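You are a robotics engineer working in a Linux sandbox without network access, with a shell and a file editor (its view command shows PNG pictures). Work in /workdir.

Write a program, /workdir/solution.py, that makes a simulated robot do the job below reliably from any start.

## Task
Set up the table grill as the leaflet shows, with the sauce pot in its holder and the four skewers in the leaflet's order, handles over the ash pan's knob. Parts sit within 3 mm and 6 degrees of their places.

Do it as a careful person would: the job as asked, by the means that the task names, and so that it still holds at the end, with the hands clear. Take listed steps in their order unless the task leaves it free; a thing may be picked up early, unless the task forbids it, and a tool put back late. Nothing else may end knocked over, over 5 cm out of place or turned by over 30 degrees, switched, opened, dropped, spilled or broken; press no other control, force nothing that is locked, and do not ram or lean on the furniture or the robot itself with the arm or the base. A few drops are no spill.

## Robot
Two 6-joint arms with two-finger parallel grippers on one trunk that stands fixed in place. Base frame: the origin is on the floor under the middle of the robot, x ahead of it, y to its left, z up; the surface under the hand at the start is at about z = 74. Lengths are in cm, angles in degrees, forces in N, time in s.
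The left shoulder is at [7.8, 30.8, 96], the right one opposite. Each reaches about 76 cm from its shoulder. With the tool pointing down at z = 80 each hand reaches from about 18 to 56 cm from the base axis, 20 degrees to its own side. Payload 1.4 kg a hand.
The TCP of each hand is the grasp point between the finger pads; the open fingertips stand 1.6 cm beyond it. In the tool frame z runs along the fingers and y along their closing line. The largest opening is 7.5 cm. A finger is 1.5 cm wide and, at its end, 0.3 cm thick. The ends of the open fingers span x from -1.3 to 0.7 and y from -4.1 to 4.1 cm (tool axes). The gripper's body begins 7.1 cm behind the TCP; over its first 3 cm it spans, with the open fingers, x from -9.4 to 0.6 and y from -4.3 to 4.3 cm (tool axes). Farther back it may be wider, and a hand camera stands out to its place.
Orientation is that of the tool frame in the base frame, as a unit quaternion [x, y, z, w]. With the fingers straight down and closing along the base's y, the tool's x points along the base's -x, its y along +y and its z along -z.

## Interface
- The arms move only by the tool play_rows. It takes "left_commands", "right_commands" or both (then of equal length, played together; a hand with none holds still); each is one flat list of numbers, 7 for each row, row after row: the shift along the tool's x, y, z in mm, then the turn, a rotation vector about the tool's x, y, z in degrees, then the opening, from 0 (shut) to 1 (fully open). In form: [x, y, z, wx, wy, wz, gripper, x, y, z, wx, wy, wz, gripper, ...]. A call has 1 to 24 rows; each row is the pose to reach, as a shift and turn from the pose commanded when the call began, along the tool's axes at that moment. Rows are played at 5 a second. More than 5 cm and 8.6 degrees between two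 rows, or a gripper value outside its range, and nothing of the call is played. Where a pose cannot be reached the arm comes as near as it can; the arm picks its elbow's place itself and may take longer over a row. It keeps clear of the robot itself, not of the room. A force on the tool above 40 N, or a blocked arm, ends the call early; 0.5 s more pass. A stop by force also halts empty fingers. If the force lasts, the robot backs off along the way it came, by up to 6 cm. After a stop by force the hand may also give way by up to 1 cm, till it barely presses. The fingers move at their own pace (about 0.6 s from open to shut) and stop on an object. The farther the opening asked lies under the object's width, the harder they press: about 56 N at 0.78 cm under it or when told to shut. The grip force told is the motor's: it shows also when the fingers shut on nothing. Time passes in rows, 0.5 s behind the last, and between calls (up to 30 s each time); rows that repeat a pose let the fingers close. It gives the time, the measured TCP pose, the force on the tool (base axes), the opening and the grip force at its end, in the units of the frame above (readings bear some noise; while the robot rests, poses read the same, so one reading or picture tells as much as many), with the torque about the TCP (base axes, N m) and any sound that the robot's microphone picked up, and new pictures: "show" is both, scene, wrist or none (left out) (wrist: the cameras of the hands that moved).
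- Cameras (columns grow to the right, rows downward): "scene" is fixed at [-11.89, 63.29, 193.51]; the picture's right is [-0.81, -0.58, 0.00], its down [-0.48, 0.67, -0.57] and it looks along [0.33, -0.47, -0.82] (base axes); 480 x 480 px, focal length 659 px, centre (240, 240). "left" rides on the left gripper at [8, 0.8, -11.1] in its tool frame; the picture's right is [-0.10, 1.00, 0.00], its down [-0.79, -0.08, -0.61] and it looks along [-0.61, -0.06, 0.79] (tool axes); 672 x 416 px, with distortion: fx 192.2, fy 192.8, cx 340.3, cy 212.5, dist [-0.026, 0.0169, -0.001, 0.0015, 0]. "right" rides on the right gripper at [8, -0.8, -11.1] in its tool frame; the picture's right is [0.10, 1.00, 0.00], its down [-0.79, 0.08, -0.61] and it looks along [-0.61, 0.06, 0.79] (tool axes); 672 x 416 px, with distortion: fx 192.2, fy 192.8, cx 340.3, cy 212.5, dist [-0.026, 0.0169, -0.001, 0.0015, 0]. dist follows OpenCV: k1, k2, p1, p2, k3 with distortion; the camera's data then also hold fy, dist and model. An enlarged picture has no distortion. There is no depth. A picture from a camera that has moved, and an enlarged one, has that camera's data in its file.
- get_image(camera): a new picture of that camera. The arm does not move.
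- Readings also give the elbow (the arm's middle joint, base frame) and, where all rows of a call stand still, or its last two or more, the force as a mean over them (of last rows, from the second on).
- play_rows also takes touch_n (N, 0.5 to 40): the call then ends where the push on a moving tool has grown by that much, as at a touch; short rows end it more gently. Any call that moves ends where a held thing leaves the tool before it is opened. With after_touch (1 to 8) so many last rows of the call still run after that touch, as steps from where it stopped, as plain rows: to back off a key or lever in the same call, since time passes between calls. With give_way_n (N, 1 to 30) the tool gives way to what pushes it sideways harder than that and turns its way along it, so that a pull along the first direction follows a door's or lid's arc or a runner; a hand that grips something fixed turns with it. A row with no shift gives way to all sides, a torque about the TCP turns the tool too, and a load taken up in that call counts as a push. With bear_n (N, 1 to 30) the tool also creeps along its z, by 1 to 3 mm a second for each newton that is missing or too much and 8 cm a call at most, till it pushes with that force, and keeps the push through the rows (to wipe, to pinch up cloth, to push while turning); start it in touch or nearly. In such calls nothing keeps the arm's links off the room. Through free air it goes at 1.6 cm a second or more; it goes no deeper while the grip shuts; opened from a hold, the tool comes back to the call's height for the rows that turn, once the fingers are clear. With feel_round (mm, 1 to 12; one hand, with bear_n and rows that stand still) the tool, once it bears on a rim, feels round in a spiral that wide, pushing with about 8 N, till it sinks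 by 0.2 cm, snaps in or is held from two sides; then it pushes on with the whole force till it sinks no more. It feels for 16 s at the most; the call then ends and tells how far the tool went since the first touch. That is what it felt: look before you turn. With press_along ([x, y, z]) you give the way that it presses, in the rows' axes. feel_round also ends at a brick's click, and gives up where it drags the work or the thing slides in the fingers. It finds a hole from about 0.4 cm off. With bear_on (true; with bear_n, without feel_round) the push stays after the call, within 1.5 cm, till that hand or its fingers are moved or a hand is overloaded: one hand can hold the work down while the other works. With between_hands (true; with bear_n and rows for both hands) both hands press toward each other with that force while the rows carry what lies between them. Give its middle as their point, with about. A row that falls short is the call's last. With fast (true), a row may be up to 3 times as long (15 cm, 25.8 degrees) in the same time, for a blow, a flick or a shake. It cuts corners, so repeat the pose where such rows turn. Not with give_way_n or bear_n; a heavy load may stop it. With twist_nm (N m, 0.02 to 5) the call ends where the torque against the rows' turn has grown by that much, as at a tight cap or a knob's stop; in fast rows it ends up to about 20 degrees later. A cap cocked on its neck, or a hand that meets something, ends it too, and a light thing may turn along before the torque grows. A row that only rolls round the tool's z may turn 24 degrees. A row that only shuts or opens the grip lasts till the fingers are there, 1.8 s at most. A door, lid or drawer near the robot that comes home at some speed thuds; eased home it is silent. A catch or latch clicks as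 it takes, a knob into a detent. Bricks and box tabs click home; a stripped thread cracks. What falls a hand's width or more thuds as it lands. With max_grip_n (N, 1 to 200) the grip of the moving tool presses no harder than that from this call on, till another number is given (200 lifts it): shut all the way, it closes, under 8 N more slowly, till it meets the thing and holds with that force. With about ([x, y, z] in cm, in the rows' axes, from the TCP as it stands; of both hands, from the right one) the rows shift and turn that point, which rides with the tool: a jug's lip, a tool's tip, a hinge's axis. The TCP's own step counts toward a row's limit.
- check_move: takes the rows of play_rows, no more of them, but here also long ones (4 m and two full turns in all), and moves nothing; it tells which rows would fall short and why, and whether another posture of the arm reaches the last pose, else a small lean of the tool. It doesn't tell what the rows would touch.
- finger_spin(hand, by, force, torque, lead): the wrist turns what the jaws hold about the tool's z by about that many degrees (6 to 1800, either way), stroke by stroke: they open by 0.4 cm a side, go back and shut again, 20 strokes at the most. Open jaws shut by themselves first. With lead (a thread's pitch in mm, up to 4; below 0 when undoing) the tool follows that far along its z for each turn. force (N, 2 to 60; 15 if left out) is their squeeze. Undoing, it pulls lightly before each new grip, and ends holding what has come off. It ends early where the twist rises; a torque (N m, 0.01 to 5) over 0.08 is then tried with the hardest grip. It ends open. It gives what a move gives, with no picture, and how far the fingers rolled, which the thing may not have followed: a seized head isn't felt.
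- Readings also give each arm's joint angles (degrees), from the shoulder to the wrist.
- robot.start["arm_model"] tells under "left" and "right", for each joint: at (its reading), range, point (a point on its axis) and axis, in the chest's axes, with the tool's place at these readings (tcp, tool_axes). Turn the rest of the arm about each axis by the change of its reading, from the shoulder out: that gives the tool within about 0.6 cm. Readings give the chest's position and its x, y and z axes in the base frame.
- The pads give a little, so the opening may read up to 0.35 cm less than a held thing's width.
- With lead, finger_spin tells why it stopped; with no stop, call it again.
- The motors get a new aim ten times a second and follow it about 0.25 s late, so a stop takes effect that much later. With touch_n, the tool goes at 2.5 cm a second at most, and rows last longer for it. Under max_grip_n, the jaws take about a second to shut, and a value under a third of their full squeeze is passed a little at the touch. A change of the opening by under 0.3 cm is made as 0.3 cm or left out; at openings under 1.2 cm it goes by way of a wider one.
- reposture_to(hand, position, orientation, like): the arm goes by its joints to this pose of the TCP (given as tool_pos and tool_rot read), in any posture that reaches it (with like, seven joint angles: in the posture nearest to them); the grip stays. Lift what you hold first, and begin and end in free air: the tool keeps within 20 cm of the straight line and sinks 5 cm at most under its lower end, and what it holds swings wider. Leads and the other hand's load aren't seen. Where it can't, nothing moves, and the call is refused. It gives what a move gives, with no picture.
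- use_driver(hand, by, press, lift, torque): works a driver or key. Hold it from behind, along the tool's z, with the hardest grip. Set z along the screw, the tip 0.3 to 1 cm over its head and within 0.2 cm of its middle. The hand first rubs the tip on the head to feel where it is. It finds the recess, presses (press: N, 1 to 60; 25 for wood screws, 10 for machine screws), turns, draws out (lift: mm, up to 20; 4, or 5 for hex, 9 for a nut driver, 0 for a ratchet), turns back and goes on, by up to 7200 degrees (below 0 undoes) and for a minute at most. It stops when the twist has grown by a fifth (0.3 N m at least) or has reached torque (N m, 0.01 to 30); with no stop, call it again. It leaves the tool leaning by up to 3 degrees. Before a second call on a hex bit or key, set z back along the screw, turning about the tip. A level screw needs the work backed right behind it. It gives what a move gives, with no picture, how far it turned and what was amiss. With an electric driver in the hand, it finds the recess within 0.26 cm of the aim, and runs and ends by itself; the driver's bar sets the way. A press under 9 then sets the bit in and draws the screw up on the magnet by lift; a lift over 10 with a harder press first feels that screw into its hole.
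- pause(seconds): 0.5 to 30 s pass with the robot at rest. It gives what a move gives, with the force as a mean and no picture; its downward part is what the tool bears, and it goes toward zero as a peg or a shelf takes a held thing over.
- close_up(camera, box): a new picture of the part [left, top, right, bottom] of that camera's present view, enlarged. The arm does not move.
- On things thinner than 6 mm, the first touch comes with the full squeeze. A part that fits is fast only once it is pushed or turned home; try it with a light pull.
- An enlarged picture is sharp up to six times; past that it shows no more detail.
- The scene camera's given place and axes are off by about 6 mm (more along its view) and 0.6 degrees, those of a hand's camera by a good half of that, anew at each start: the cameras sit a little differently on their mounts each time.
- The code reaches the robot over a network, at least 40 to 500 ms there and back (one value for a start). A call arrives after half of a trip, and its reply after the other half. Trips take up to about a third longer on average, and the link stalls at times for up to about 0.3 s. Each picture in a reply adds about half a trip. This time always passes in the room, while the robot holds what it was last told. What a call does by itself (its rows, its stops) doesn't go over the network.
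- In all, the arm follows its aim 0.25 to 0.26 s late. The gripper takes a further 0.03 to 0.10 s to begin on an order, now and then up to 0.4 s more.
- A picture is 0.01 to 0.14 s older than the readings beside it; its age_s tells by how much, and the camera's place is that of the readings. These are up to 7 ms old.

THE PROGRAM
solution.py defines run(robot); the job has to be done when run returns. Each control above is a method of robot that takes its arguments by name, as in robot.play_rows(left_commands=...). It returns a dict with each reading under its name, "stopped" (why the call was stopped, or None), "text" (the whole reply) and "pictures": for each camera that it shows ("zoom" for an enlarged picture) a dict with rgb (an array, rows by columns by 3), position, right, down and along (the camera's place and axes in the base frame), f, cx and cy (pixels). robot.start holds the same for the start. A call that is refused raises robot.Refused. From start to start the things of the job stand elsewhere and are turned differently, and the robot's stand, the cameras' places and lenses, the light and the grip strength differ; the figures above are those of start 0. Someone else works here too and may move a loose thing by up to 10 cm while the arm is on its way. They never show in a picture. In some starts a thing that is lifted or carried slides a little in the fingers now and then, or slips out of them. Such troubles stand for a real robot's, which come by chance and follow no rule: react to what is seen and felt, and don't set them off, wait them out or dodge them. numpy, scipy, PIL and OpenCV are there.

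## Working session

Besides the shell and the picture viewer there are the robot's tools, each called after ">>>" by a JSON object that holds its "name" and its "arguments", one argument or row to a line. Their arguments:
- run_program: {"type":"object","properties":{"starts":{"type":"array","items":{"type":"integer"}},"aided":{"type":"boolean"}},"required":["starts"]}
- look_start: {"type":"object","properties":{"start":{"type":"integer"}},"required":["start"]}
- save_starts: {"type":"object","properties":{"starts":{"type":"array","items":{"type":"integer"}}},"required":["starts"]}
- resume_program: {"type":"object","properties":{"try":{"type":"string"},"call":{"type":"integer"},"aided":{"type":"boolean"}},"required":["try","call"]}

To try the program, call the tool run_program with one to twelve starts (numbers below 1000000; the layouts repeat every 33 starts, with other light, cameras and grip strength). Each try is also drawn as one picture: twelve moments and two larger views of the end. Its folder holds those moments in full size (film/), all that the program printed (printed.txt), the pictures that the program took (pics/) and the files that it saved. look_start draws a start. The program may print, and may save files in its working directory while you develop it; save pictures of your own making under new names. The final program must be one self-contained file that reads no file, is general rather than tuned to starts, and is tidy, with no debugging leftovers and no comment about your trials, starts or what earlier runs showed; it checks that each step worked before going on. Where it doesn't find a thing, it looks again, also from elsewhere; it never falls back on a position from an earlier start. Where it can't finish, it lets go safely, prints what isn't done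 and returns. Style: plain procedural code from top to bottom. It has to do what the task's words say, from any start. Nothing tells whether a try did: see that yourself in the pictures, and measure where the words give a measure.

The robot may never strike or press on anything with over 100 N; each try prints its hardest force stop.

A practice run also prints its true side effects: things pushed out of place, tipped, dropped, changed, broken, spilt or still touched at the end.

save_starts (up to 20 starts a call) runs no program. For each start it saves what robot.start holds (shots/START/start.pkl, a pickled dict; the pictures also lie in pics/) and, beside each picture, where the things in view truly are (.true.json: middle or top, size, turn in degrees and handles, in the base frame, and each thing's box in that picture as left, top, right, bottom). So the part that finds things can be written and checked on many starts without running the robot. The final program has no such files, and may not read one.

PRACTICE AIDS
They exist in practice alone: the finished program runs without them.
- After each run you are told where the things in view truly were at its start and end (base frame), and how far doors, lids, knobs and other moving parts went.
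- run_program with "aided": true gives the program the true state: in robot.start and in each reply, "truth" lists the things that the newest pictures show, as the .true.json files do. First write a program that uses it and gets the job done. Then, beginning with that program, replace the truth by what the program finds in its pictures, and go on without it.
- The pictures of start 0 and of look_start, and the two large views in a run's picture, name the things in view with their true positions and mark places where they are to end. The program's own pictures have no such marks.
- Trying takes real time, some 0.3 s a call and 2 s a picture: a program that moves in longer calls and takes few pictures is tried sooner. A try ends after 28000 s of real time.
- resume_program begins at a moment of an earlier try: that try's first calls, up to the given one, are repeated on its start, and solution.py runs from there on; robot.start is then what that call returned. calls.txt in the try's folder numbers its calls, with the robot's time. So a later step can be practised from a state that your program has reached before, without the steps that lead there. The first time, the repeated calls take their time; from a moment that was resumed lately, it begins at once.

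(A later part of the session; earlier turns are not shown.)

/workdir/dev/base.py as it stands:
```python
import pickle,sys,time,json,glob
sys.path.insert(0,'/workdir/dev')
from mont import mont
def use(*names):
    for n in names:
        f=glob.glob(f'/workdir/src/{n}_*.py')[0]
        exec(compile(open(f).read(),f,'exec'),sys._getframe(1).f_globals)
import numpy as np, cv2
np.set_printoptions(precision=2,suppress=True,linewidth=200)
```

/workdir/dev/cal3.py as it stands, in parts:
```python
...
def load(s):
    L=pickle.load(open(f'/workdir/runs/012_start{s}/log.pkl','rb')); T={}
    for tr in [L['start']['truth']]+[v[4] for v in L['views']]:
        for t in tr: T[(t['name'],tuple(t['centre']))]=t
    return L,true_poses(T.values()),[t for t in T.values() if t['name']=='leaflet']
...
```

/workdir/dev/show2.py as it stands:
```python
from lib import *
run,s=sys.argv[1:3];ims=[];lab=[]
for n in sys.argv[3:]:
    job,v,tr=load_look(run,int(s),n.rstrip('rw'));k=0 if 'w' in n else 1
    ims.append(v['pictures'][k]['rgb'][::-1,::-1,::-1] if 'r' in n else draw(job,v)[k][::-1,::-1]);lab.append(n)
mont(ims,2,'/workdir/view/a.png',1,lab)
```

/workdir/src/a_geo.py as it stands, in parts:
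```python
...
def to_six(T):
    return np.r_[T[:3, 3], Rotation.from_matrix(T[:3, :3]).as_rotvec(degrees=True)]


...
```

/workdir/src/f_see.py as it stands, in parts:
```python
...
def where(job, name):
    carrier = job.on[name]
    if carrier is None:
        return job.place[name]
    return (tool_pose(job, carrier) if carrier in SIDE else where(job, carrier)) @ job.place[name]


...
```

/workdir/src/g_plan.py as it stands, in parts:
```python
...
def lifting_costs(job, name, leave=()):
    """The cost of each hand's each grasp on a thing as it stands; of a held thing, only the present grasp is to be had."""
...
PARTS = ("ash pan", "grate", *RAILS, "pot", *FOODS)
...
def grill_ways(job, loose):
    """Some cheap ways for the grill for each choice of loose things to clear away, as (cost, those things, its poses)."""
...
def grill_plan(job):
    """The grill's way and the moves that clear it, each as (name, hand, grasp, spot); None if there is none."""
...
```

```bash
cd /workdir && cat src/i_look.py src/h_move.py
```

```text
# ---------------------------------------------------------------- looking

TILES = ([0, 0, 336, 208], [336, 0, 672, 208])
VIEW_SLACK = np.array([0.6, 0.6, 0.6, 1.5, 1.5, 1.5])
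REPEATS = {"grate": (1.805, 0, 0), "pepper": (0, 2.06, 0)}


def zoom(job, hand, window):
    return job.robot.close_up(camera=hand, box=[int(side) for side in window])["pictures"]["zoom"]


def cover_of(job, hand, tool):
    """What the two hands hide from this one's camera, in its tool's frame."""
    other = inv(tool) @ tool_pose(job, OTHER[hand])
    return hull(hand_solids(job.reply[hand + "_opening"], 0.25)
                + [carry(other, solid) for solid in hand_solids(job.reply[OTHER[hand] + "_opening"], 0.25) + CAMERA_SOLIDS])


def take_view(job, hand, windows, whole=True):
    shots = ([job.robot.get_image(camera=hand)["pictures"][hand]] if whole else []) + [zoom(job, hand, window) for window in windows]
    tool = tool_pose(job, hand)
    return {"hand": hand, "joints": read_joints(job.reply, hand), "tool": tool, "guess": tool, "slack": VIEW_SLACK,
            "cover": cover_of(job, hand, tool), "pictures": [prepare(shot, job.mount[hand]) for shot in shots]}


def window_on(job, hand, points, least=170):
    """The part of the hand's picture that shows these points."""
    pixels = project(job.lens[hand], carry(inv(tool_pose(job, hand) @ job.mount[hand]), points))
    low, high = np.clip([pixels.min(0) - 12, pixels.max(0) + 12], 0, [672, 416])
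    size = np.array([1, 416 / 672]) * np.clip(np.max((high - low) * [1, 672 / 416]), least, 400)
    corner = np.clip((low + high - size) / 2, 0, [672, 416] - size)
    return [*corner, *(corner + size)]


def outline_points(job, hand, names):
    """Points on the named things that the hand does not hide from its camera."""
    tool = tool_pose(job, hand)
    points = np.vstack([carry(where(job, name), SKIN[name]) for name in names])
    seen = carry(inv(tool @ job.mount[hand]), points)
    shown = in_frame(job.lens[hand], seen) & (seen[:, 1] < 0.25 * seen[:, 2])
    return points[shown] if shown.any() else points


def align(job, view, pictures):
    """The view's tool, turned so that the edges of the things on the table lie about where the pictures have edges."""
    camera, steps = view["tool"] @ pictures[0]["mount"], np.arange(-4, 4.1, 0.5)
    turns = np.array(list(itertools.product(steps, steps, (-2, -1, 0, 1, 2))))
    R, scores, total = Rotation.from_rotvec(turns, degrees=True).as_matrix().astype(np.float32), 0, 1e-6
    for picture in pictures:
        rows = []
        for name, T in standing(job, job.lost):
            index = edges_in_view(picture, camera, SHAPES[name], T, blockers_of(job, view, [name]))
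            seen, _, _, lengths = edge_lines(picture, inv(camera) @ T, SHAPES[name], index)
            rows += list(np.c_[seen, SHAPES[name]["runs"][index] @ (inv(camera) @ T)[:3, :3].T, lengths * (0.3 if name == "grate" else 1)])
        if len(rows) > 30:
            rows = np.array(rows, np.float32)
            length = rows[:, 6].sum()
            rows = rows[np.searchsorted(np.cumsum(rows[:, 6]), (np.arange(300) + 0.5) / 300 * length)]
            scores += edge_scores(picture, 1 if picture["f"] < 300 else 2, rows[:, :3] @ R, rows[:, 3:6] @ R).mean(1) * length
            total += length
    return camera @ pose(R[np.argmax(scores / total - 0.002 * np.sum(turns ** 2, 1))]) @ inv(pictures[0]["mount"])


def register(job, view, pictures, tries=6):
    """Find the pose of the view's tool among the things on the table, as they are known."""
    names = [name for name, _ in standing(job, job.lost)]
    rigid, rng, best = {name: [0.01] * 6 for name in names}, np.random.default_rng(0), (-1, view["tool"])
    for k in range(tries):
        start = {**view, "tool": view["guess"] @ shift(*rng.normal(0, 0.6 * (k > 0), 3)), "pictures": pictures}
        start["tool"] = start["tool"] if k == 1 else align(job, start, pictures)
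        poses, shares = match(job, [start], names, (0.7, 0.6, 0.5, 0.4, 0.3, 0.25), slack=rigid)
        mark = sum(share * length for share, length in shares.values()) / (sum(length for _, length in shares.values()) + 1)
        best = max(best, (mark, poses[0]), key=lambda pair: pair[0])
        if mark > 0.7:
            break
    TRACE('  register', k, best[0], to_six(inv(view["guess"]) @ best[1]))
    view["tool"] = best[1]


def rivals_of(job, name):
    """Other places of a thing that look much like its known one, each with the lead that it needs: a rail may lean in its
    sockets, and the grate's bars and the pieces of pepper repeat."""
    if name in RAILS:
        return [(nearest_seat(job, name) @ shift(0, 0, abs(a) / 7) @ spin(0, a) @ shift(0, 0, -abs(a) / 7), 0.08 + 0.05 * (a != 0))
                for a in (0, -4, 4, -8, 8)]
    return [(job.place[name] @ shift(*np.multiply(REPEATS[name], s)), 0.04) for s in (-1, 1)]


def follow_rivals(job, views, name, share):
    """Take a rival place for a thing if the views fit clearly better that way."""
    found = [(max(share, 0.34), job.place[name])]
    slack = {name: (0.1, 0.08, 0.05, 1.0, 0.1, 0.4)} if name in RAILS else None
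    for job.place[name], lead in rivals_of(job, name):
        poses, shares = match(job, steadied(views, 0.005), [name], (0.2, 0.15, 0.1, 0.08), slack=slack)
        found.append((shares.get(name, [0])[0] - lead, job.place[name] @ inv(where(job, name)) @ poses[name]))
    best, job.place[name] = max(found, key=lambda trial: trial[0])
    if best > found[0][0]: TRACE('  RIVAL', name, np.array([t[0] for t in found]), to_six(inv(found[0][1]) @ job.place[name]))
    return best > found[0][0]


def follow_slide(job, views, name):
    """Allow for a held thing having slid or swung between the fingers, if the views fit clearly better that way."""
    views, held, tool = steadied(views, 0.005), job.place[name], views[0]["tool"]
    slides = np.array([shift(x, 0, z) @ spin(1, a) for x in np.arange(-0.9, 1, 0.3) for z in np.arange(-0.9, 1.6, 0.3) for a in np.arange(-30, 31, 2)])
    poses, found = tool @ slides @ held, []
    for T in [tool @ held, *poses[best_apart(poses, edge_votes(job, views, name, poses, 1), 3, 0.8, 5)]]:
        job.place[name] = inv(tool) @ T
        slack = {name: (0.3, 0.03, 0.3, 0.3, 3, 0.3)} if found else None
        fitted, shares = match(job, views, [name], (0.3, 0.25, 0.2, 0.15, 0.1, 0.08), slack=slack)
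        share, length = shares.get(name, (0, 0))
        found.append((share - 0.05 * gap(inv(held), inv(fitted[name]) @ tool)[0], length, inv(tool) @ fitted[name]))
        if found[0][0] > 0.72:
            break
    share, length, _ = found[0]
    better = [trial for trial in found if trial[1] > max(0.7 * length, 350) and trial[0] > max(share + 0.03 + 50 / trial[1], 0.45)]
    job.place[name] = max(better, key=lambda trial: trial[0])[2] if better else held
    if better: TRACE('  SLID', name, np.array([t[0] for t in found]), to_six(job.place[name] @ inv(held)))
    return bool(better)


def check_blade(job, views, name):
    """Note whether a skewer's blade lies flat or stands on its edge."""
    T, solid, sums = where(job, name), hull([solid for colour, solid in SHAPES[name]["parts"] if colour != "mirror"]), np.full((2, 2), 1e-6)
    for view, (k, P) in itertools.product(views, enumerate((T, T @ spin(1, 90)))):
        picture = view["pictures"][-1]
        camera = view["tool"] @ picture["mount"]
        index = edges_in_view(picture, camera, BLADE, P, blockers_of(job, view, [name]) + [(solid, T)])
        if len(index):
            _, pixels, runs, lengths = edge_lines(picture, inv(camera) @ P, BLADE, index)
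            sums[k] += find_edges(picture, pixels, runs, 1.2)[1] @ lengths, lengths.sum()
    flat_share, edge_share = sums[:, 0] / sums[:, 1]
    TRACE('  blade', name, flat_share, edge_share, sums[:, 1])
    if sums[:, 1].min() > 100 and abs(flat_share - edge_share) > 0.1:
        job.on_edge[name] = edge_share > flat_share


def take_views(job, hand, focus):
    """A view with a close-up of the focus; at the grill, the other hand adds one from where it stands by."""
    views, other = [take_view(job, hand, [window_on(job, hand, outline_points(job, hand, focus))])], OTHER[hand]
    if any(name in with_load(job, "grill") for name in focus) and overlooks(job, other, tool_pose(job, other)):
        points = np.vstack([carry(where(job, name), SKIN[name]) for name in {"grill", *focus}])
        views.append(take_view(job, other, [window_on(job, other, points, 112)], other in job.travelled))
    return views


def look(job, hand, focus):
    """Improve all poses by new views of the focus; things that are not where they were are sought in them.

    Returns the names of the things that they show in their known places.
    """
    views, load = take_views(job, hand, focus), held_by(job, hand)
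    names, fine = [name for name in job.place if name not in job.lost], (0.5, 0.4, 0.3, 0.25, 0.2, 0.15, 0.1, 0.08)
    for again in (False, True):
        for view in views[::-1]:
            doubt = min(0.15 + np.abs(view["joints"] - job.last_seen_at.get(view["hand"], 999)).max() / 60, 0.6)
            if view["hand"] in job.travelled or again and view["hand"] == hand:
                doubt, view["slack"] = 1.0, VIEW_SLACK
                register(job, view, view["pictures"][:1 if view["hand"] == hand else 2], 4)
            view["slack"] = VIEW_SLACK * doubt
        slack = {name: slack_of(job, name, doubt) for name in names}
        poses, shares = match(job, views, names, fine, slack=slack)
        fitted = [{**view, "tool": poses[k]} for k, view in enumerate(views)]
        doubtful = [name for name in RAILS if job.on.get(name) == "grill" and load != "grill" and shares.get(name, [1])[0] < 0.55]
        doubtful += [name for name in REPEATS if name in focus and job.on[name] != "grill" and shares.get(name, [1])[0] < 0.8]
        changed = [follow_rivals(job, fitted, name, shares[name][0]) for name in doubtful if shares[name][1] > 600]
        if load and load != "grill" and shares.get(load, (0, 0))[0] < 0.72:
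            changed.append(follow_slide(job, fitted, load))
        if any(changed):
            poses, shares = match(job, fitted, names, fine[2:], slack=slack)
        seen = [name for name in shares if shares[name][0] > (0.3 if name in (*RAILS, "skewer rest") else 0.42)]
        if set(focus) <= {*seen, load} or doubt == 1:
            break
    wanted = {*focus, *(job.on[name] for name in focus if name not in seen)}
    missed = [name for name, (share, length) in shares.items() if name not in seen and (name in wanted or share < 0.22 and length > 700)]
    if missed:
        poses, _ = match(job, fitted, seen, (0.3, 0.2, 0.1, 0.08), slack=slack)
    near = {*focus, *(job.on[name] for name in focus)}
    adopt(job, views, poses, [name for name in seen if name in near or job.on[name] == "grill" or plainly_seen(*shares[name])])
    for view in views:
        learn_error(job, view)
        job.travelled.discard(view["hand"])
    job.unsure -= set(seen) & set(focus)
    for name in set(seen) & set(focus) & set(FOODS):
        if job.on[name] == "grill":
            check_blade(job, views, name)
    TRACE_LOOK(job, views, shares, focus)
    for name in missed:
        if job.on[name] is None or name in focus and job.on[name] in ("rail stand", "skewer rest"):
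            job.lost.update(with_load(job, name))
            seek(job, views, name)
    return seen


def seek(job, views, name):
    """Search the views for a lost thing near its last place, and for what it carried."""
    if enter(job, views, name, job.place.get(name) if job.on.get(name) is None else where(job, name)):
        job.lost -= set(with_load(job, name))
    return name in job.place and name not in job.lost


def viewpoint(job, target, turn=0):
    """The hand and the tool's pose for a good view of a point on the table; turn picks among several."""
    hand = "left" if (target[1] > -4) != (turn % 3 == 2 and abs(target[1]) < 25) else "right"
    hand = OTHER[hand] if held_by(job, hand) else hand
    away = unit(np.r_[target[:2] - [6, 30 * SIDE[hand]], 0])
    tools = np.array([aimed(hand, np.r_[(target - away * back)[:2], z], tilt, (0, 30, 0, -30)[turn % 4])
                      for back in np.arange(-4, 40, 4.0) for z in (96, 100, 104) for tilt in (0, 10, 20, 30)])
    seen = (np.linalg.inv(tools @ job.mount[hand]) @ np.r_[target, 1])[:, :3]
    cost = np.abs(seen[:, 1] / seen[:, 2] + 0.33) * 8 + np.abs(np.linalg.norm(seen, axis=1) - 36) / 8 + reach_cost(job, hand, tools, 0)
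    cost[headroom(job, hand, tools, 4) < 3] = np.inf
    return hand, tools[cost.argmin()]


def search(job, name):
    """Look for a thing from several sides: round its last place if it had one, and else all over the table."""
    last = [where(job, name)[:3, 3] * [1, 1, 0] + [0, 0, TABLE]] * 3 if name in job.place else []
    for turn, target in enumerate(last + [np.array([x, y, TABLE]) for x, y in ((45, -45), (45, -8), (45, 30), (65, 15), (65, -30), (30, -20))]):
        hand, T = viewpoint(job, target, turn if turn < len(last) else 0)
        job.opening[hand] = 7.5
        go(job, hand, T)
        view = take_view(job, hand, TILES)
        register(job, view, view["pictures"])
        improve(job, [view])
        learn_error(job, view)
        if enter(job, [view], name) if turn >= len(last) else seek(job, [view], name):
            job.lost -= set(with_load(job, name))
            return
    raise RuntimeError(f"the {name} is not to be found")


def learn_mount(job, hand, pictures):
    """Where the camera truly sits on the hand, from close-ups of the open fingertips."""
    ties = [(None, "tool", np.eye(4), [0.001] * 6), (None, "tips", np.eye(4), (0.3, 0.3, 0.3, 0.05, 0.05, 0.05))]
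    poses, shares = fit({"tool": np.eye(4), "tips": np.eye(4)}, ties, [(picture, "tool", "tips", FINGERTIPS, ()) for picture in pictures],
                        (0.35, 0.3, 0.25, 0.2, 0.15, 0.1, 0.07, 0.05))
    TRACE('mount', hand, to_six(poses["tips"]), shares)
    if shares["tips"][0] > 0.4:
        job.mount[hand] = inv(poses["tips"]) @ job.mount[hand]


def survey(job, sideways):
    """Find the things from two poses of each hand. Returns the views."""
    near, far = [], []
    for hand in SIDE:
        views, tips = [], []
        for x, z, tilt in ((27, 105, 12), (42, 108, 24)):
            go(job, hand, shift(x, sideways * SIDE[hand], z) @ spin(1, -tilt) @ DOWN)
            views.append(take_view(job, hand, TILES, False))
            tips.append(prepare(zoom(job, hand, [230, 160, 450, 296]), job.mount[hand]))
        learn_mount(job, hand, tips)
        for picture in views[0]["pictures"] + views[1]["pictures"]:
            picture["mount"] = job.mount[hand]
        learn_wood(job, views[0])
        near.append(views[0])
        far.append(views[1])
    TRACE_SAVE('survey', job, (near, far))
    return take_in(job, near, far)


def take_in(job, near, far):
    views = anchor(job, [{**view, "slack": (0.5, 0.5, 0.5, 3, 3, 3)} for view in far])
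    if views:
        improve(job, views, (0.6, 0.5, 0.4, 0.3, 0.3, 0.2))
        for view in views:
            learn_error(job, view)
        for view in near:
            if view["hand"] in job.last_seen_at:
                view["tool"] = view["guess"] = corrected(view["hand"], job.error[view["hand"]], view["joints"])
                view["slack"] = (0.3, 0.3, 0.3, 0.8, 0.8, 0.8)
                register(job, view, view["pictures"])
                views.append(view)
        improve(job, views)
        for name in ("ash pan", "rail stand", "skewer rest", "grate", "pot", "leaflet", *RAILS, *FOODS):
            enter(job, views, name)
    return views


# The foods' printed colours against the paper: brightness, red over green and green over blue (logarithms).
PRINTED = {"sausage": (-0.8, 0.45, 0.05), "maize": (-0.65, 0.2, 0.45), "pepper": (-0.9, -0.15, 0.2), "cheese": (-0.25, 0.02, 0.12)}


def printed_order(job, view, picture):
    """The four foods from left to right in the leaflet's last panel, and how badly their colours fit."""
    u, w = np.meshgrid(np.arange(7, 26, 0.1), np.arange(15, -1, -0.1))
    seen = carry(inv(view["tool"] @ picture["mount"]) @ where(job, "leaflet") @ BOARD, np.stack([u, 0 * u, w], -1))
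    shown = in_frame(picture, seen)
    if shown.mean() < 0.4:
        return np.inf, None
    tint = tints(sample(picture["tones"][0], project(picture, seen)))
    paper = shown & (tint[..., 0] > np.percentile(tint[shown][:, 0], 50))
    patches = cv2.blur(tint - np.median(tint[paper], 0), (5, 13)) + 9 * ~shown[..., None]
    misfit = {food: np.sum(((patches - colour) / [0.3, 0.1, 0.1]) ** 2, -1) for food, colour in PRINTED.items()}
    best = min((sum(misfit[food][:, k * step:k * step + 130] for k, food in enumerate(order)).min(), order)
               for order in itertools.permutations(FOODS) for step in range(12, 18))
    TRACE('order', best)
    return best


def read_order(job, views):
    """Read the skewers' order in these views; where they don't show it clearly, look at the leaflet from other places."""
    for turn in range(7):
        readings = [printed_order(job, view, picture) for view in views for picture in view["pictures"]]
        misfit, order = min(readings, key=lambda reading: reading[0], default=(np.inf, None))
        if misfit < 3 + 0.7 * turn:
            return order
        panel = carry(where(job, "leaflet") @ BOARD, [(u, 0, w) for u in (7, 24) for w in (0, 15)])
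        hand, T = viewpoint(job, panel.mean(0), turn)
        go(job, hand, T)
        views = [take_view(job, hand, [window_on(job, hand, panel)])]
        register(job, views[0], views[0]["pictures"][:1])
        if turn < 2 or not enter(job, views, "leaflet"):
            improve(job, views)
    raise RuntimeError("the leaflet cannot be read")
# ---------------------------------------------------------------- moving the arms
#
# job.aim[hand] is the pose last commanded. The joints stick within a band round their command; rocking the command across
# that band, by FRICTION degrees either way, makes them follow its middle.

FRICTION = np.array([0.45, 1.2, -1.0, -0.85, 0.62, 0.6])


def held_by(job, hand):
    return next((name for name in job.on if job.on[name] == hand), None)


def play(job, hand, aims, **options):
    """Command these poses, one row each; a call that is stopped raises RuntimeError."""
    for first in range(0, len(aims), 24):
        batch = aims[first:first + 24]
        rows = [np.r_[to_six(inv(job.aim[hand]) @ T) * [10, 10, 10, 1, 1, 1], job.opening[hand] / 7.5] for T in batch]
        job.reply = job.robot.play_rows(**{hand + "_commands": np.ravel(rows).tolist()}, **options)
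        job.aim[hand] = read_pose(job.reply, hand) if "out of reach" in job.reply["text"] else batch[-1]
        if job.reply["stopped"]:
            job.aim[hand], load = read_pose(job.reply, hand), held_by(job, hand)
            if load and "left the tool" in job.reply["stopped"]:
                lose(job, load)
            raise RuntimeError(f"the {hand} arm was stopped: {job.reply['stopped']}")


def aim_for(job, hand, T):
    """The command that brings the tool truly to this pose, or near it within the joints' limits."""
    return tool_at(hand, np.clip(joints_to(job, hand, T), LOW + 2, HIGH - 2))


def between(A, B, pace, turn):
    distance, angle = gap(A, B)
    count = int(max(distance / pace, angle / turn)) + 1
    return [blend(A, B, (k + 1) / count) for k in range(count)]


def rocked(hand, aims, sizes):
    signs = np.where(np.arange(len(aims)) % 4 < 2, 1.0, -1.0)
    band = FRICTION * [1, max(np.hypot(aims[-1][0, 3] - 6, aims[-1][1, 3] - 30 * SIDE[hand]) / 44, 1), 1, 1, 1, 1]
    return [tool_at(hand, joints_for(hand, T) + sign * size * band) for T, sign, size in zip(aims, signs, sizes)] + aims[-1:]


def settle(job, hand):
    """Bring a hand in free air to rest in the middle of its joints' bands."""
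    play(job, hand, rocked(hand, [job.aim[hand]] * 14, np.linspace(1.7, 0.9, 14)))
    job.aim[hand] = read_pose(job.reply, hand)


def glide_to_aim(job, hand, aim, pace=0.3):
    path = between(job.aim[hand], aim, pace, 3 * pace)
    play(job, hand, rocked(hand, path + [aim] * 12, np.r_[np.full(len(path), 1.25), np.linspace(1.5, 0.9, 12)]))


def glide(job, hand, T, pace=0.3):
    """Move the tool slowly and exactly along a straight line to a true pose."""
    glide_to_aim(job, hand, aim_for(job, hand, T), pace)


def miss(job, hand, T):
    """How far the ends of the load, or the fingertips, are from where this pose of the tool has them: sideways and in height."""
    load, points = held_by(job, hand), np.array([(1.0, 1, 0), (1, -1, 0), (-1, 1, 0), (-1, -1, 0)]) * 3
    if load:
        points = carry(job.place[load], SHAPES[load]["middle"] + points * np.ptp(SHAPES[load]["corners"], axis=0) / 7)
    off = carry(tool_pose(job, hand), points) - carry(T, points)
    return np.array([np.linalg.norm(off[:, :2], axis=1).max(), np.abs(off[:, 2]).max()])


def reach(job, hand, T, within, tries=4):
    """Glide to a true pose and take up what the joints lag behind, unless something holds the hand back."""
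    for turn in range(tries):
        glide(job, hand, T, 0.5 if gap(tool_pose(job, hand), T)[0] > 3 else 0.3)
        x, y, z = read_pose(job.reply, hand)[:3, 3] - job.aim[hand][:3, 3]
        TRACE('  reach', miss(job, hand, T), read_pose(job.reply, hand)[:3, 3] - job.aim[hand][:3, 3])
        held_back = np.linalg.norm([x, y, max(z, -0.2 * z)]) > 0.9 and headroom(job, hand, tool_pose(job, hand)[None], 0.4)[0] < 0.4
        if np.all(miss(job, hand, T) < within) or held_back:
            break
        job.aim[hand] = blend(job.aim[hand], read_pose(job.reply, hand), 0.7 if turn == 0 else 0.5)


def ease(job, hand, T):
    """Move a few millimetres to a true pose, rocking hardly more than the joints' bands take up."""
    for _ in range(4):
        aim = aim_for(job, hand, T) @ inv(read_pose(job.reply, hand)) @ job.aim[hand]
        aims = [blend(job.aim[hand], aim, min(k / 5, 1)) for k in range(1, 11)]
        play(job, hand, rocked(hand, aims, np.linspace(1.1, 0.9, 10)))
        TRACE('  ease', miss(job, hand, T), (tool_pose(job, hand)[:3, 3] - T[:3, 3]) @ where(job, "grill")[:3, :3])
        if np.all(miss(job, hand, T) < (0.1, 0.15)):
            break


def set_fingers(job, hand, opening, force=60):
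    job.opening[hand] = opening
    play(job, hand, [job.aim[hand]] * 3, max_grip_n=force)
    return job.reply[hand + "_opening"]


def hand_points(job, hand):
    load = held_by(job, hand)
    return np.vstack([BODY, finger_points(7.5)] + ([carry(job.place[load], SKIN[load])] if load else []))


def headroom(job, hand, tools, margin):
    """For each pose of the tool, how high the hand and its load are over what stands within a margin of them."""
    points = spread_out(tools, hand_points(job, hand))
    return (points[..., 2] - under(relief(standing(job), margin), points)).min(1)


def aim_over(job, hand, T):
    """A command for a pose on the way; where the arm is too short for it, it swings up so that nothing hangs any lower."""
    q, points = np.clip(joints_to(job, hand, T), LOW + 2, HIGH - 2), hand_points(job, hand)
    for _ in range(3):
        q[1] -= max(np.max(carry(T, points)[:, 2] - carry(corrected(hand, job.error[hand], q), points)[:, 2]), 0)
    return tool_at(hand, q)


def travel(job, hand, T):
    """Take the hand and what it holds to a true pose, over everything that stands in the way."""
    a, b = joints_to(job, hand, tool_pose(job, hand)), joints_to(job, hand, T)
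    path = np.array([corrected(hand, job.error[hand], q) for q in np.linspace(a, b, int(np.abs(b - a).max() / 2.5) + 2)])
    lifts = np.maximum((6.0 if held_by(job, hand) in FOODS else 4.5) - headroom(job, hand, path, 2.4), 0)
    lifts = np.minimum(np.maximum.accumulate(lifts), np.maximum.accumulate(lifts[::-1])[::-1])
    steps = np.abs(np.arange(len(path))[:, None] - np.arange(len(path)))
    lifts = np.maximum((lifts - np.maximum(steps - 3, 0)).max(1), 0)
    aims = [job.aim[hand]]
    for k, P in enumerate([shift(0, 0, lift) @ P for lift, P in zip(lifts, path)] + [T]):
        aims += between(aims[-1], aim_over(job, hand, P), 2.0 if k in (0, len(path)) else 3.0, 6.0)
        aims += aims[-1:] * 2 * (k in (0, len(path) - 1))
    job.travelled.add(hand)
    play(job, hand, aims[1:])


WORKSPACE = wire([box(-12, 18, -14, 7, 2, 15)], 7)
OPEN_HAND = hull(hand_solids(7.5, 0.5))


def overlooks(job, hand, T):
    """Whether the empty hand in this pose is out of the way and its camera has the whole grill in plain view."""
    if "grill" not in job.place or held_by(job, hand) or T[1, 3] * SIDE[hand] < 41 or T[2, 3] < 97:
        return False
    camera, points = T @ job.mount[hand], carry(where(job, "grill"), WORKSPACE)
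    return np.mean(in_frame(job.lens[hand], carry(inv(camera), points), 25) & ~hidden(camera[:3, 3], points, [(OPEN_HAND, T)])) > 0.9


def stand_by(job, hand):
    """Take a hand out of the other's way, if it can be to where it overlooks the grill."""
    if overlooks(job, hand, tool_pose(job, hand)):
        return
    side, best = SIDE[hand], aimed(hand, (22, 50 * SIDE[hand], 100))
    tools = np.array([shift(x, 46 * side, z) @ spin(2, -side * heading) @ spin(0, -side * lean) @ spin(1, -tilt) @ DOWN
                      for x in (24, 30, 36) for z in (102, 107) for heading in (-20, 0, 20, 40) for lean in (0, 15) for tilt in (10, 25, 40)])
    costs = reach_cost(job, hand, tools, 0) - (tools @ job.mount[hand])[:, 2, 3] / 5 + np.where(headroom(job, hand, tools, 4) > 5, 0, np.inf)
    for k in np.argsort(costs)[:np.isfinite(costs).sum()]:
        if overlooks(job, hand, tools[k] @ spin(1, -3)) and overlooks(job, hand, tools[k] @ spin(1, 3)):
            best = tools[k]
            break
    if np.any(np.array(gap(tool_pose(job, hand), best)) > (5, 10)):
        travel(job, hand, best)


def go(job, hand, T):
    stand_by(job, OTHER[hand])
    travel(job, hand, T)
    settle(job, hand)
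```

```bash
cd /workdir && cat src/f_see.py; grep -n "skewe\|locate" runs/031_start20/trace.txt | cut -c1-220 | tail -45 | head -30
```

```text
# ---------------------------------------------------------------- what is known of the things, and how views improve it
#
# job.on[name] is what carries a thing: None for the table, another thing or a hand; job.place[name] is its pose on that.
# A view holds the pictures that a hand took from one pose, with the pose that the tool is thought to have had.

def where(job, name):
    carrier = job.on[name]
    if carrier is None:
        return job.place[name]
    return (tool_pose(job, carrier) if carrier in SIDE else where(job, carrier)) @ job.place[name]


def put(job, name, carrier, place):
    job.on[name], job.place[name] = carrier, place


def with_load(job, name):
    """A thing and all that it carries."""
    return [name] + [n for other in job.on if job.on[other] == name for n in with_load(job, other)]


def resting(T):
    return flat(T[0, 3], T[1, 3], yaw_of(T))


def lose(job, name):
    """Note that a thing is no longer where it was thought to be; it is to be sought round that place."""
    put(job, name, None, resting(where(job, name)))
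    job.lost.update(with_load(job, name))
    job.unsure.add(name)


def blockers_of(job, view, leave=()):
    return [(view["cover"], view["tool"])] + [(SHAPES[n], where(job, n)) for n in job.place if n not in leave and n not in job.lost]


def slack_of(job, name, doubt=1.0):
    """How far a thing may lie from where it is thought to be: along, then about, its own axes or those of its hand."""
    if job.on[name] in SIDE:
        return np.array([0.15, 0.03, 0.15, 0.3, 1.0, 0.3]) * max(doubt, 0.5)
    if name == "ash pan" and job.on[name]:
        return np.array([0.1, 0.4 if name in job.unsure else 0.05, 0.01, 0.02, 0.02, 0.5])
    if name in job.unsure and (job.on[name] or name in FOODS) or job.on[name] is None and job.place[name][2, 2] < 0.998:
        return np.array([0.4, 0.4, 0.3, 2, 2, 2])
    if job.on[name] == "grill":
        return np.array([0.02, 0.02, 0.02, 0.1, 0.1, 0.1])
    doubt = 1.0 if name in job.unsure else doubt
    if name in FOODS:
        return np.array((0.3, 0.5, 0.05, 0.3, 0.2, 2) if job.on[name] else (0.5, 0.5, 0.2, 2, 2, 3)) * doubt
    if name in RAILS:
        return np.array([0.15, 0.15, 0.03, 0.3, 0.05, 0.7]) * doubt
    return np.array([0.5, 0.5, 0.02, 0.05, 0.05, 0.05 if name == "pot" else 2]) * doubt


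def match(job, views, names, spreads, start=None, slack=None):
    """Fit the views' tools and the named things to the pictures; start and slack give other first guesses and ties."""
    poses = {name: where(job, name) for name in job.place}
    poses.update({k: view["tool"] for k, view in enumerate(views)})
    hands = {view["hand"]: k for k, view in enumerate(views)}
    poses.update({name: poses[hands[hand]] @ job.place[name] for name, hand in job.on.items() if hand in hands})
    ties = [(None, k, view["guess"], view["slack"]) for k, view in enumerate(views)]
    for name, carrier in job.on.items():
        sigma = (slack or {}).get(name, slack_of(job, name))
        if carrier in hands:
            ties.append((name, hands[carrier], inv(job.place[name]), sigma))
        else:
            ties.append((None, name, poses[name], sigma) if carrier in SIDE else (carrier, name, job.place[name], sigma))
    sightings = [(picture, k, name, SHAPES[name], [(view["cover"], k)] + [(SHAPES[n], n) for n in job.place if n != name and n not in job.lost])
                 for k, view in enumerate(views) for picture in view["pictures"] for name in names]
    return fit({**poses, **(start or {})}, ties, sightings, spreads)


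def adopt(job, views, poses, names):
    hands = {view["hand"]: k for k, view in enumerate(views)}
    for k, view in enumerate(views):
        view["tool"] = poses[k]
    for name in names:
        carrier = hands.get(job.on[name], job.on[name])
        if carrier not in SIDE:
            job.place[name] = poses[name] if carrier is None else inv(poses[carrier]) @ poses[name]


def specks_of(name, count, halo=0):
    """Points spread through the coloured parts of a thing, others on the wood around it, and their colours' numbers."""
    rng, shape = np.random.default_rng(0), SHAPES[name]
    handles = [("handle", rod(x, 3.3, 0.79, -14.5, -7.53, 1)) for x in SLOTS * 6] if name == "skewer rest" and halo else []
    parts = [(list(COLOURS).index(colour), solid.reshape(-1, 3)) for colour, solid in shape["parts"] + handles if colour in COLOURS]
    parts = parts or [(list(COLOURS).index("brown"), solid.reshape(-1, 3)) for _, solid in shape["parts"]]
    areas = np.array([np.prod(np.sort(np.ptp(corners, axis=0))[1:]) for _, corners in parts])
    chosen = [parts[k] for k in np.searchsorted(np.cumsum(areas), (np.arange(count) + 0.5) / count * areas.sum())]
    points = [rng.dirichlet(np.full(len(corners), 1.5 / len(corners))) @ corners for _, corners in chosen]
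    for angle in np.arange(halo) * 2 * np.pi / max(halo, 1):
        way = np.array([np.cos(angle), np.sin(angle), 0])
        points.append(shape["middle"] * [1, 1, 0] + way / np.abs(way / (np.ptp(shape["corners"], axis=0) / 2 + 3)).max())
    return np.array(points), np.array([colour for colour, _ in chosen] + [len(COLOURS) - 1] * halo)


def colour_share(job, views, name, T):
    """How much of the thing's visible surface has the right colour, for the worst of its main colours."""
    if name in RAILS:
        return 0.5
    points, colours = specks_of(name, 150)
    points, total, count = carry(T, points), np.zeros(len(COLOURS)), np.full(len(COLOURS), 2.0)
    for view in views:
        camera = view["tool"] @ view["pictures"][0]["mount"]
        clear = ~hidden(camera[:3, 3], points, blockers_of(job, view, [name]))
        seen = carry(inv(camera), points)
        for picture in view["pictures"]:
            shown = clear & in_frame(picture, seen)
            scores = colour_scores(picture, colour_maps(picture, job.wood[view["hand"]]), seen[shown], colours[shown])
            total += np.bincount(colours[shown], scores, len(COLOURS))
            count += np.bincount(colours[shown], None, len(COLOURS))
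    return (total / count)[np.bincount(colours, None, len(COLOURS)) > 36].min()


def in_camera(camera, poses, points, directions=False):
    V = (inv(camera) @ poses).astype(np.float32)
    return points.astype(np.float32) @ V[:, :3, :3].transpose(0, 2, 1) + (0 if directions else V[:, None, :3, 3])


def flats(xs, ys, yaws, z=TABLE):
    """All poses with these places and turns."""
    x, y, yaw = (a.ravel() for a in np.meshgrid(xs, ys, np.radians(yaws), indexing="ij"))
    T = np.tile(shift(0, 0, z), (len(x), 1, 1))
    T[:, 0, 0], T[:, 0, 1], T[:, 1, 0], T[:, 1, 1], T[:, 0, 3], T[:, 1, 3] = np.cos(yaw), -np.sin(yaw), np.sin(yaw), np.cos(yaw), x, y
    return T


def best_apart(poses, scores, count, distance, angle):
    """The numbers of the best poses, leaving out those that are close to a better one."""
    chosen, scores = [], scores.copy()
    for _ in range(min(count, len(poses))):
        chosen.append(scores.argmax())
        T = poses[chosen[-1]]
        alike = np.einsum("nij,ij->n", poses[:, :3, :3], T[:3, :3]) > 1 + 2 * np.cos(np.radians(angle))
        scores[alike & (np.linalg.norm(poses[:, :3, 3] - T[:3, 3], axis=1) < distance)] = -np.inf
    return chosen


def colour_votes(job, views, name, poses, count, halo=0):
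    """For each pose of a thing, how well the pictures' colours agree where nothing known is in the way."""
    points, colours = specks_of(name, count, halo)
    votes = np.zeros(len(poses))
    for view in views:
        for picture in view["pictures"]:
            camera = view["tool"] @ picture["mount"]
            maps = colour_maps(picture, job.wood[view["hand"]])
            if ("open", name) not in picture:
                u, v = np.meshgrid(np.linspace(0, picture["size"][0], 84), np.linspace(0, picture["size"][1], 52))
                rays = np.c_[(np.c_[u.ravel(), v.ravel()] - picture["centre"]) / picture["f"], np.ones(u.size)] @ camera[:3, :3].T
                far = (camera[2, 3] - TABLE - 5) / np.maximum(-rays[:, 2], 0.2)
                shut = hidden(camera[:3, 3], camera[:3, 3] + rays * far[:, None], blockers_of(job, view, with_load(job, name)))
                picture["open", name] = np.pad(cv2.resize(1 - shut.reshape(u.shape).astype(np.float32), np.array(maps.shape[:0:-1]) - 2), 1)
            maps = (maps - 0.2) * picture["open", name]
            for i in range(0, len(poses), 20000):
                votes[i:i + 20000] += colour_scores(picture, maps, in_camera(camera, poses[i:i + 20000], points), colours).mean(1)
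    return votes


def edge_votes(job, views, name, poses, level):
    """For poses of a thing that lie close together, how well its edges meet those of the pictures."""
    shape, votes = SHAPES[name], np.zeros(len(poses))
    for view in views:
        camera = view["tool"] @ view["pictures"][0]["mount"]
        blockers = blockers_of(job, view, [name])
        shown = [edges_in_view(picture, camera, shape, poses[len(poses) // 2], blockers) for picture in view["pictures"]]
        stride = 1 + sum(map(len, shown)) // 150
        for picture, index in zip(view["pictures"], shown):
            index = index[::stride]
            seen, runs = in_camera(camera, poses, shape["points"][index]), in_camera(camera, poses, shape["runs"][index], True)
            votes += (edge_scores(picture, level, seen, runs) - 0.08) @ shape["lengths"][index] * stride / shape["outline"]
    return votes


def nudged(T, reach, turn, count=7):
    """Poses round T that are shifted along the table and turned about the upright."""
    steps = np.linspace(-1, 1, count)
    return shift(*T[:3, 3]) @ flats(steps * reach, steps * reach, steps * turn, 0) @ pose(T[:3, :3])


def candidates(job, views, name, seeds, depths=(0,)):
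    """The likeliest poses of a thing near the seeds; depths are shifts along the line of sight to try as well."""
    others = relief(standing(job, [name, *job.lost]))
    seeds = seeds[np.mean(under(others, in_camera(np.eye(4), seeds, specks_of(name, 16)[0])) > TABLE + 0.1, 1) < 0.15]
    votes = colour_votes(job, views, name, seeds, 16, 8)
    seeds = seeds[np.argsort(-votes)[:4000]]
    eye = (views[0]["tool"] @ views[0]["pictures"][0]["mount"])[:3, 3]
    found = []
    for seed in seeds[best_apart(seeds, colour_votes(job, views, name, seeds, 100, 40), 12, 3.0, 25)]:
        tried = []
        for depth in depths:
            T = shift(*unit(seed[:3, 3] - eye) * depth) @ seed
            for reach, turn, level in ((2.4, 12, 2), (0.8, 4, 1)):
                poses = nudged(T, reach, turn)
                votes = 2 * edge_votes(job, views, name, poses, level) + colour_votes(job, views, name, poses, 60)
                T = poses[votes.argmax()]
            tried.append((votes.max(), T, pose(T[:3, :3], [*T[:2, 3], seed[2, 3]])))
        found.append(max(tried, key=lambda trial: trial[0]))
    votes, poses, resting = map(np.array, zip(*found))
    return [(poses[k], resting[k]) for k in best_apart(poses, votes, 3, 1.0, 8)]


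def propped_candidates(job, views, name, near):
    """The likeliest poses near a place for a fallen thing that leans on what stands there."""
    leans = [spin(0, a) for a in (-32, -16, 0, 16, 32)] if name in FOODS else [spin(axis, a) for axis in (0, 1) for a in (-24, -9, 9, 24)]
    seeds = np.concatenate([table_seeds(job, name, near) @ lean for lean in leans])
    points = in_camera(np.eye(4), seeds, SKIN[name][::2])
    ground = under(relief(standing(job, [name, *job.lost])), points)
    lift = (ground - points[..., 2]).max(1, keepdims=True)
    seeds[:, 2, 3] += lift[:, 0]
    seeds = seeds[np.any((ground > TABLE + 0.1) & (points[..., 2] + lift < ground + 1.5), 1)]
    seeds = seeds[np.argsort(-colour_votes(job, views, name, seeds, 16))[:4000]]
    rng, middle, found = np.random.default_rng(0), shift(*SHAPES[name]["middle"]), []
    for T in seeds[best_apart(seeds, colour_votes(job, views, name, seeds, 100), 8, 2.5, 18)]:
        for size, level in ((1.0, 2), (0.7, 2), (0.5, 2), (0.35, 1), (0.2, 1)):
            steps = rng.normal(0, size, (301, 6)) * [1, 1, 1, 7, 7 * (name not in FOODS), 7] * (np.arange(301) != 150)[:, None]
            poses = T @ middle @ np.array([from_six(step) for step in steps]) @ inv(middle)
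            votes = 2 * edge_votes(job, views, name, poses, level) + colour_votes(job, views, name, poses, 60)
            T = poses[votes.argmax()]
        found.append((votes.max(), T))
    return [(T, T) for _, T in sorted(found, key=lambda trial: -trial[0])[:3]]


def locate(job, views, name, guesses, carrier=None):
    """The guesses that the pictures bear out, each with its mark and the fitted poses.

    Each guess is a pose that the pictures suggest and the nearest pose in which the thing could rest.
    """
    trials, known = [], (dict(job.on), dict(job.place))
    for T, resting in guesses:
        put(job, name, carrier, resting if carrier is None else inv(where(job, carrier)) @ resting)
        start = {n: T @ inv(resting) @ where(job, n) for n in with_load(job, name)}
        poses, shares = match(job, views, [name], (0.8, 0.8, 0.6, 0.5, 0.4, 0.3, 0.2, 0.2), start)
        share, length = shares.get(name, (0, 0))
        colour = colour_share(job, [{**view, "tool": poses[k]} for k, view in enumerate(views)], name, poses[name])
        TRACE('  locate', name, 'share %.2f colour %.2f length %d' % (share, colour, length), poses[name][:3, 3], '%.0f' % yaw_of(poses[name]))
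        mark = share + 0.5 * colour + 0.15 * np.log(share * length / SHAPES[name]["outline"] / 10 + 1e-6)
        if share > 0.5 and colour > 0.25 and length > (400 if name == "leaflet" else 100):
            trials.append(SimpleNamespace(mark=mark, share=share, poses=poses, base=carrier))
    job.on, job.place = known
    return trials


def steadied(views, doubt=1.0):
    return [{**view, "guess": view["tool"], "slack": np.repeat([0.2, 0.5], 3) * doubt} for view in views]


def table_seeds(job, name, near=None):
    """Poses in which a thing may stand or lie on the table, anywhere or near a known place; the leaflet stands behind the rest."""
    xs, ys = np.arange(20, 90, 1.5), np.arange(-84, 50, 1.5)
    if near is not None:
        xs, ys = xs[np.abs(xs - near[0, 3]) < 16], ys[np.abs(ys - near[1, 3]) < 16]
    if name == "leaflet":
        others = [where(job, other)[1, 3] for other in job.place]
        return flats(np.arange(54, 100, 2.0), np.arange(min(others) - 16, max(others) + 1, 2.0), np.arange(-135, -44, 9))
    yaws = [0] if name == "pot" else np.arange(0, 180 if name in ("grate", "rail stand") else 360, 15)
    return flats(xs, ys, yaws, TABLE + (1.4 if name in FOODS else 0))


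def anchor(job, views):
    """Correct the hands' first views by the grill; it tells how each camera stands to the table and to the other one."""
    found = []
    for view in views:
        guesses = candidates(job, [view], "grill", table_seeds(job, "grill"), (-6, -3, 0, 3, 6))
        guesses += [(T @ spin(2, 180), resting @ spin(2, 180)) for T, resting in guesses[:1]]
        found.append((max([(t.mark, t.poses) for t in locate(job, [view], "grill", guesses)] + [(0, None)], key=lambda pair: pair[0]), view))
    (_, best), _ = max(found, key=lambda pair: pair[0][0])
    good = []
    for (mark, poses), view in found:
        if mark > 0.8:
            same = min((best["grill"] @ spin(2, a) for a in (0, 180)), key=lambda T: gap(T, poses["grill"])[1])
            if np.all(np.array(gap(same, poses["grill"])) < (12, 15)):
                put(job, "grill", None, best["grill"])
                view["tool"] = same @ inv(poses["grill"]) @ poses[0]
                good.append(view)
    return good


def plainly_seen(share, length):
    """Whether enough of a thing's edges are matched to trust its fitted pose; a mere glimpse may fit in the wrong place."""
    return share > 0.5 and length > 600


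def improve(job, views, spreads=(0.5, 0.4, 0.3, 0.2)):
    poses, shares = match(job, views, [name for name in job.place if name not in job.lost], spreads)
    adopt(job, views, poses, [name for name in shares if plainly_seen(*shares[name])])


def seats_on(job, name, base):
    """The free poses in which the grill, the rail stand or the skewer rest can bear a part."""
    tipped = ((0, 0), (1.8, 0), (3.6, 0), (4.6, 14), (6.2, 12.5), (7.8, 10))
    seats = {("ash pan", "grill"): [shift(0, -6.5, 1.4) @ spin(0, tilt) @ shift(0, -out, 0) for out, tilt in tipped],
             ("grate", "grill"): [shift(0, 0, 4.58) @ spin(2, a) for a in (0, 180)],
             ("pot", "grill"): [shift(16, 0, 5.0) @ spin(2, a) for a in range(0, 360, 30)],
             ("rail", "grill"): [shift(0, y, 7.0) @ spin(2, a) for y in (-5, 5) for a in (0, 180)],
             ("rail", "rail stand"): [shift(0, y, 0.4) @ spin(2, a) for y in (-2.2, 2.2) for a in (0, 180)],
             ("skewer", "grill"): [shift(x, 0, 11.8) for x in SLOTS],
             ("skewer", "skewer rest"): [spin(2, a) @ shift(x, 0, 3.3) for x in SLOTS for a in (0, 180)]}
    kind, alike = ("rail", RAILS) if name in RAILS else ("skewer", FOODS) if name in FOODS else (name, ())
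    taken = [job.place[n][:3, 3] for n in alike if n != name and job.on.get(n) == base]
    return [T for T in seats.get((kind, base), []) if all(np.linalg.norm(T[:3, 3] - p) > 2 for p in taken)]


def enter(job, views, name, near=None):
    """Search the views for a thing and enter it among the known things: in the seats that it may have, on the table and,
    once it has been handled, leaning on others."""
    trials, steady = [], steadied(views)
    for base in ["rail stand", "skewer rest"] + ["grill"] * (name in job.handled):
        if base in job.place and seats_on(job, name, base) and not trials:
            seats = where(job, base) @ np.array(seats_on(job, name, base))
            seats = seats[::2] if name in RAILS else seats[np.argsort(-colour_votes(job, views, name, seats, 100))[:6 if name == "ash pan" else 2]]
            trials += locate(job, steady, name, zip(seats, seats), base)
    fallen = name in job.handled and near is not None and name in ("ash pan", "grate", *FOODS)
    if name not in RAILS and (not trials or fallen and max(trial.share for trial in trials) < 0.7):
        trials += locate(job, steady, name, candidates(job, views, name, table_seeds(job, name, near)))
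    if fallen and not any(trial.share > 0.7 for trial in trials):
        trials += locate(job, steady, name, propped_candidates(job, views, name, near))
    if trials:
        best = max(trials, key=lambda trial: trial.mark)
        put(job, name, best.base, best.poses[name] if best.base is None else inv(best.poses[best.base]) @ best.poses[name])
        job.lost.discard(name)
        improve(job, views)
    return bool(trials)


def learn_wood(job, view):
    """The table's colour as this hand's camera shows it."""
    points, found = flats(np.arange(34, 64, 1.0), np.arange(-60, 20, 1.0), [0])[:, :3, 3], []
    for picture in view["pictures"]:
        seen = carry(inv(view["tool"] @ picture["mount"]), points)
        pixels = project(picture, seen[in_frame(picture, seen)])
        found += list(tints(sample(picture["tones"][0], pixels[None]))[0]) if len(pixels) else []
    found = np.array(found)
    middle = np.median(found, 0)
    for width in (2.0, 1.5, 1.0, 1.0):
        middle = np.median(found[np.all(np.abs(found - middle) < width * np.array([0.3, 0.05, 0.05]), 1)], 0)
    job.wood[view["hand"]] = middle
300:[387 923 939]   locate skewer rest share 0.37 colour 0.17 length 2528 [ 30.92 -75.95  74.  ] -167
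301:[387 923 939]   locate skewer rest share 0.37 colour 0.14 length 1335 [ 35.82 -67.87  74.  ] -87
332:[435 1056 1046]   locate skewer rest share 0.68 colour 0.32 length 4839 [ 38.77 -64.24  74.  ] 96
333:[435 1056 1046]   locate skewer rest share 0.68 colour 0.30 length 4841 [ 38.79 -64.28  74.  ] -84
334:[435 1056 1046]   locate skewer rest share 0.49 colour 0.22 length 5215 [ 38.25 -59.66  74.  ] -84
367:[471 1147 1111]   locate sausage share 0.60 colour 0.00 length 1243 [ 38.29 -62.07  77.3 ] -85
368:[471 1147 1111]   locate sausage share 0.49 colour 0.00 length 1598 [ 38.18 -62.    77.3 ] 93
369:[471 1147 1112]   locate sausage share 0.68 colour 0.00 length 1245 [ 45.77 -58.78  75.42] 97
370:[471 1147 1112]   locate sausage share 0.43 colour 0.00 length 57 [ 43.78 -67.17  75.46] -0
371:[471 1147 1112]   locate sausage share 0.00 colour 0.00 length 0 [ 44.43 -67.23  75.4 ] -177
375:[478 1165 1125]   locate sausage share 0.71 colour 0.01 length 1328 [ 38.27 -62.08  77.29] -84
376:[478 1165 1125]   locate sausage share 0.58 colour 0.00 length 1102 [ 38.36 -62.09  77.29] 96
377:[478 1165 1125]   locate sausage share 0.29 colour 0.39 length 1355 [ 25.69 -61.76  75.29] -1
378:[478 1165 1125]   locate sausage share 0.27 colour 0.33 length 1025 [ 25.9  -72.72  75.3 ] -178
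379:[478 1165 1125]   locate sausage share 0.22 colour 0.00 length 1591 [ 27.61 -64.57  75.37] -80
381:[483 1176 1134]   locate sausage share 0.74 colour 0.01 length 1427 [ 38.2  -62.06  77.3 ] -84
382:[483 1176 1134]   locate sausage share 0.61 colour 0.00 length 1185 [ 38.39 -62.11  77.29] 96
383:[483 1176 1134]   locate sausage share 0.37 colour 0.00 length 1006 [ 27.2  -59.15  75.38] -81
384:[483 1176 1134]   locate sausage share 0.29 colour 0.29 length 1505 [ 25.44 -72.31  75.39] 173
385:[483 1176 1135]   locate sausage share 0.32 colour 0.13 length 1447 [ 25.52 -67.45  75.45] -1
387:[488 1186 1142]   locate sausage share 0.73 colour 0.01 length 1306 [ 38.21 -62.03  77.29] -84
388:[488 1186 1142]   locate sausage share 0.58 colour 0.00 length 1087 [ 38.3  -62.05  77.29] 96
389:[488 1186 1142]   locate sausage share 0.26 colour 0.33 length 1000 [ 25.87 -72.69  75.31] -179
390:[488 1186 1142]   locate sausage share 0.29 colour 0.00 length 1227 [ 27.09 -59.39  75.42] -87
391:[488 1186 1143]   locate sausage share 0.26 colour 0.40 length 1326 [ 25.65 -61.55  75.29] -1
393:[493 1196 1150]   locate sausage share 0.75 colour 0.01 length 1609 [ 38.07 -61.95  77.29] -84
394:[493 1196 1150]   locate sausage share 0.55 colour 0.00 length 1177 [ 38.13 -62.05  77.29] 96
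395:[493 1196 1151]   locate sausage share 0.37 colour 0.22 length 1211 [ 32.38 -63.6   75.4 ] -30
396:[493 1196 1151]   locate sausage share 0.42 colour 0.00 length 1428 [ 31.03 -70.86  75.37] -93
397:[493 1196 1151]   locate sausage share 0.44 colour 0.00 length 1084 [ 30.29 -74.69  75.39] 89
```

```bash
cd /workdir/dev && cat > /tmp/a.py <<'E'
from lib import *
st=pickle.load(open('/workdir/runs/031_start19/state_51.pkl','rb')); job=SimpleNamespace(**st)
for n in job.place: print(n,job.on[n],to_six(where(job,n)))
print(job.lost,job.table,job.setbacks['ash pan'])
print({n:lifting_costs(job,n).min() for n in PARTS})
print(lifting_costs(job,'ash pan',['grill']).min())
loose = [name for name in PARTS if job.on[name] is None and name not in job.lost and np.isfinite(lifting_costs(job, name).min())]
w=grill_ways(job,loose)
print(loose,[(round(a,1),b,len(c),to_six(c[-1])) for a,b,c in w[:30]])
st0=pickle.load(open('/workdir/runs/031_start19/state_25.pkl','rb')); j0=SimpleNamespace(**st0)
print(to_six(j0.place['ash pan']))
p=grill_plan(j0); print(len(p[0]),to_six(p[0][-1]),[(m[0],m[1],to_six(m[3])) for m in p[1]])
E
./py /tmp/a.py; ./py show2.py 31 19 $(ls ../runs/031_start19/look*.pkl | wc -l)
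```

```text
grill None [45.89  4.65 74.    0.1   0.01  2.36]
ash pan None [44.   15.74 73.99 -0.02  0.   11.63]
rail stand None [ 47.28  49.2   74.     0.04  -0.12 162.98]
skewer rest None [ 54.35 -20.62  74.     0.04  -0.05 -97.89]
grate None [ 64.03  27.43  74.01   0.27  -0.05 164.28]
pot None [ 34.33 -10.18  74.     0.     0.     2.67]
leaflet None [  82.37  -17.6    74.03   -0.05    0.05 -104.2 ]
first rail rail stand [ 46.56  46.98  74.51   0.03  -0.12 162.97]
second rail rail stand [ 48.02  51.46  74.32  -0.19  -1.77 162.87]
sausage skewer rest [ 53.93 -22.93  77.31  -0.08   0.1  -98.16]
maize skewer rest [ 55.3  -13.36  77.35   0.11  -0.11 -97.95]
pepper skewer rest [ 53.29 -27.74  77.26  -0.04   0.15 -98.01]
cheese skewer rest [ 54.64 -18.14  77.33   0.03  -0.04 -97.87]
set() (np.float64(29.864923921382225), np.float64(75.58351086521093), np.float64(-34.715343862109485), np.float64(58.26447018474492)) [[2. 0. 0. 0. 0. 0. 0. 0. 0. 0. 0. 0. 0.]
 [0. 0. 0. 0. 0. 0. 0. 0. 0. 0. 0. 0. 0.]]
{'ash pan': np.float64(inf), 'grate': np.float64(0.7), 'first rail': np.float64(0.0), 'second rail': np.float64(0.2), 'pot': np.float64(0.0), 'sausage': np.float64(0.0), 'maize': np.float64(0.0), 'pepper': np.float64(0.0), 'cheese': np.float64(0.0)}
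0.0
['grate', 'pot'] []
[41.35 17.72 73.93 -0.11  0.07  5.44]
7 [ 41.99  12.43  74.     0.     0.   -57.57] [('ash pan', 'left', array([ 32.86,  37.28,  74.  ,  -0.  ,  -0.  , -94.56]))]
```

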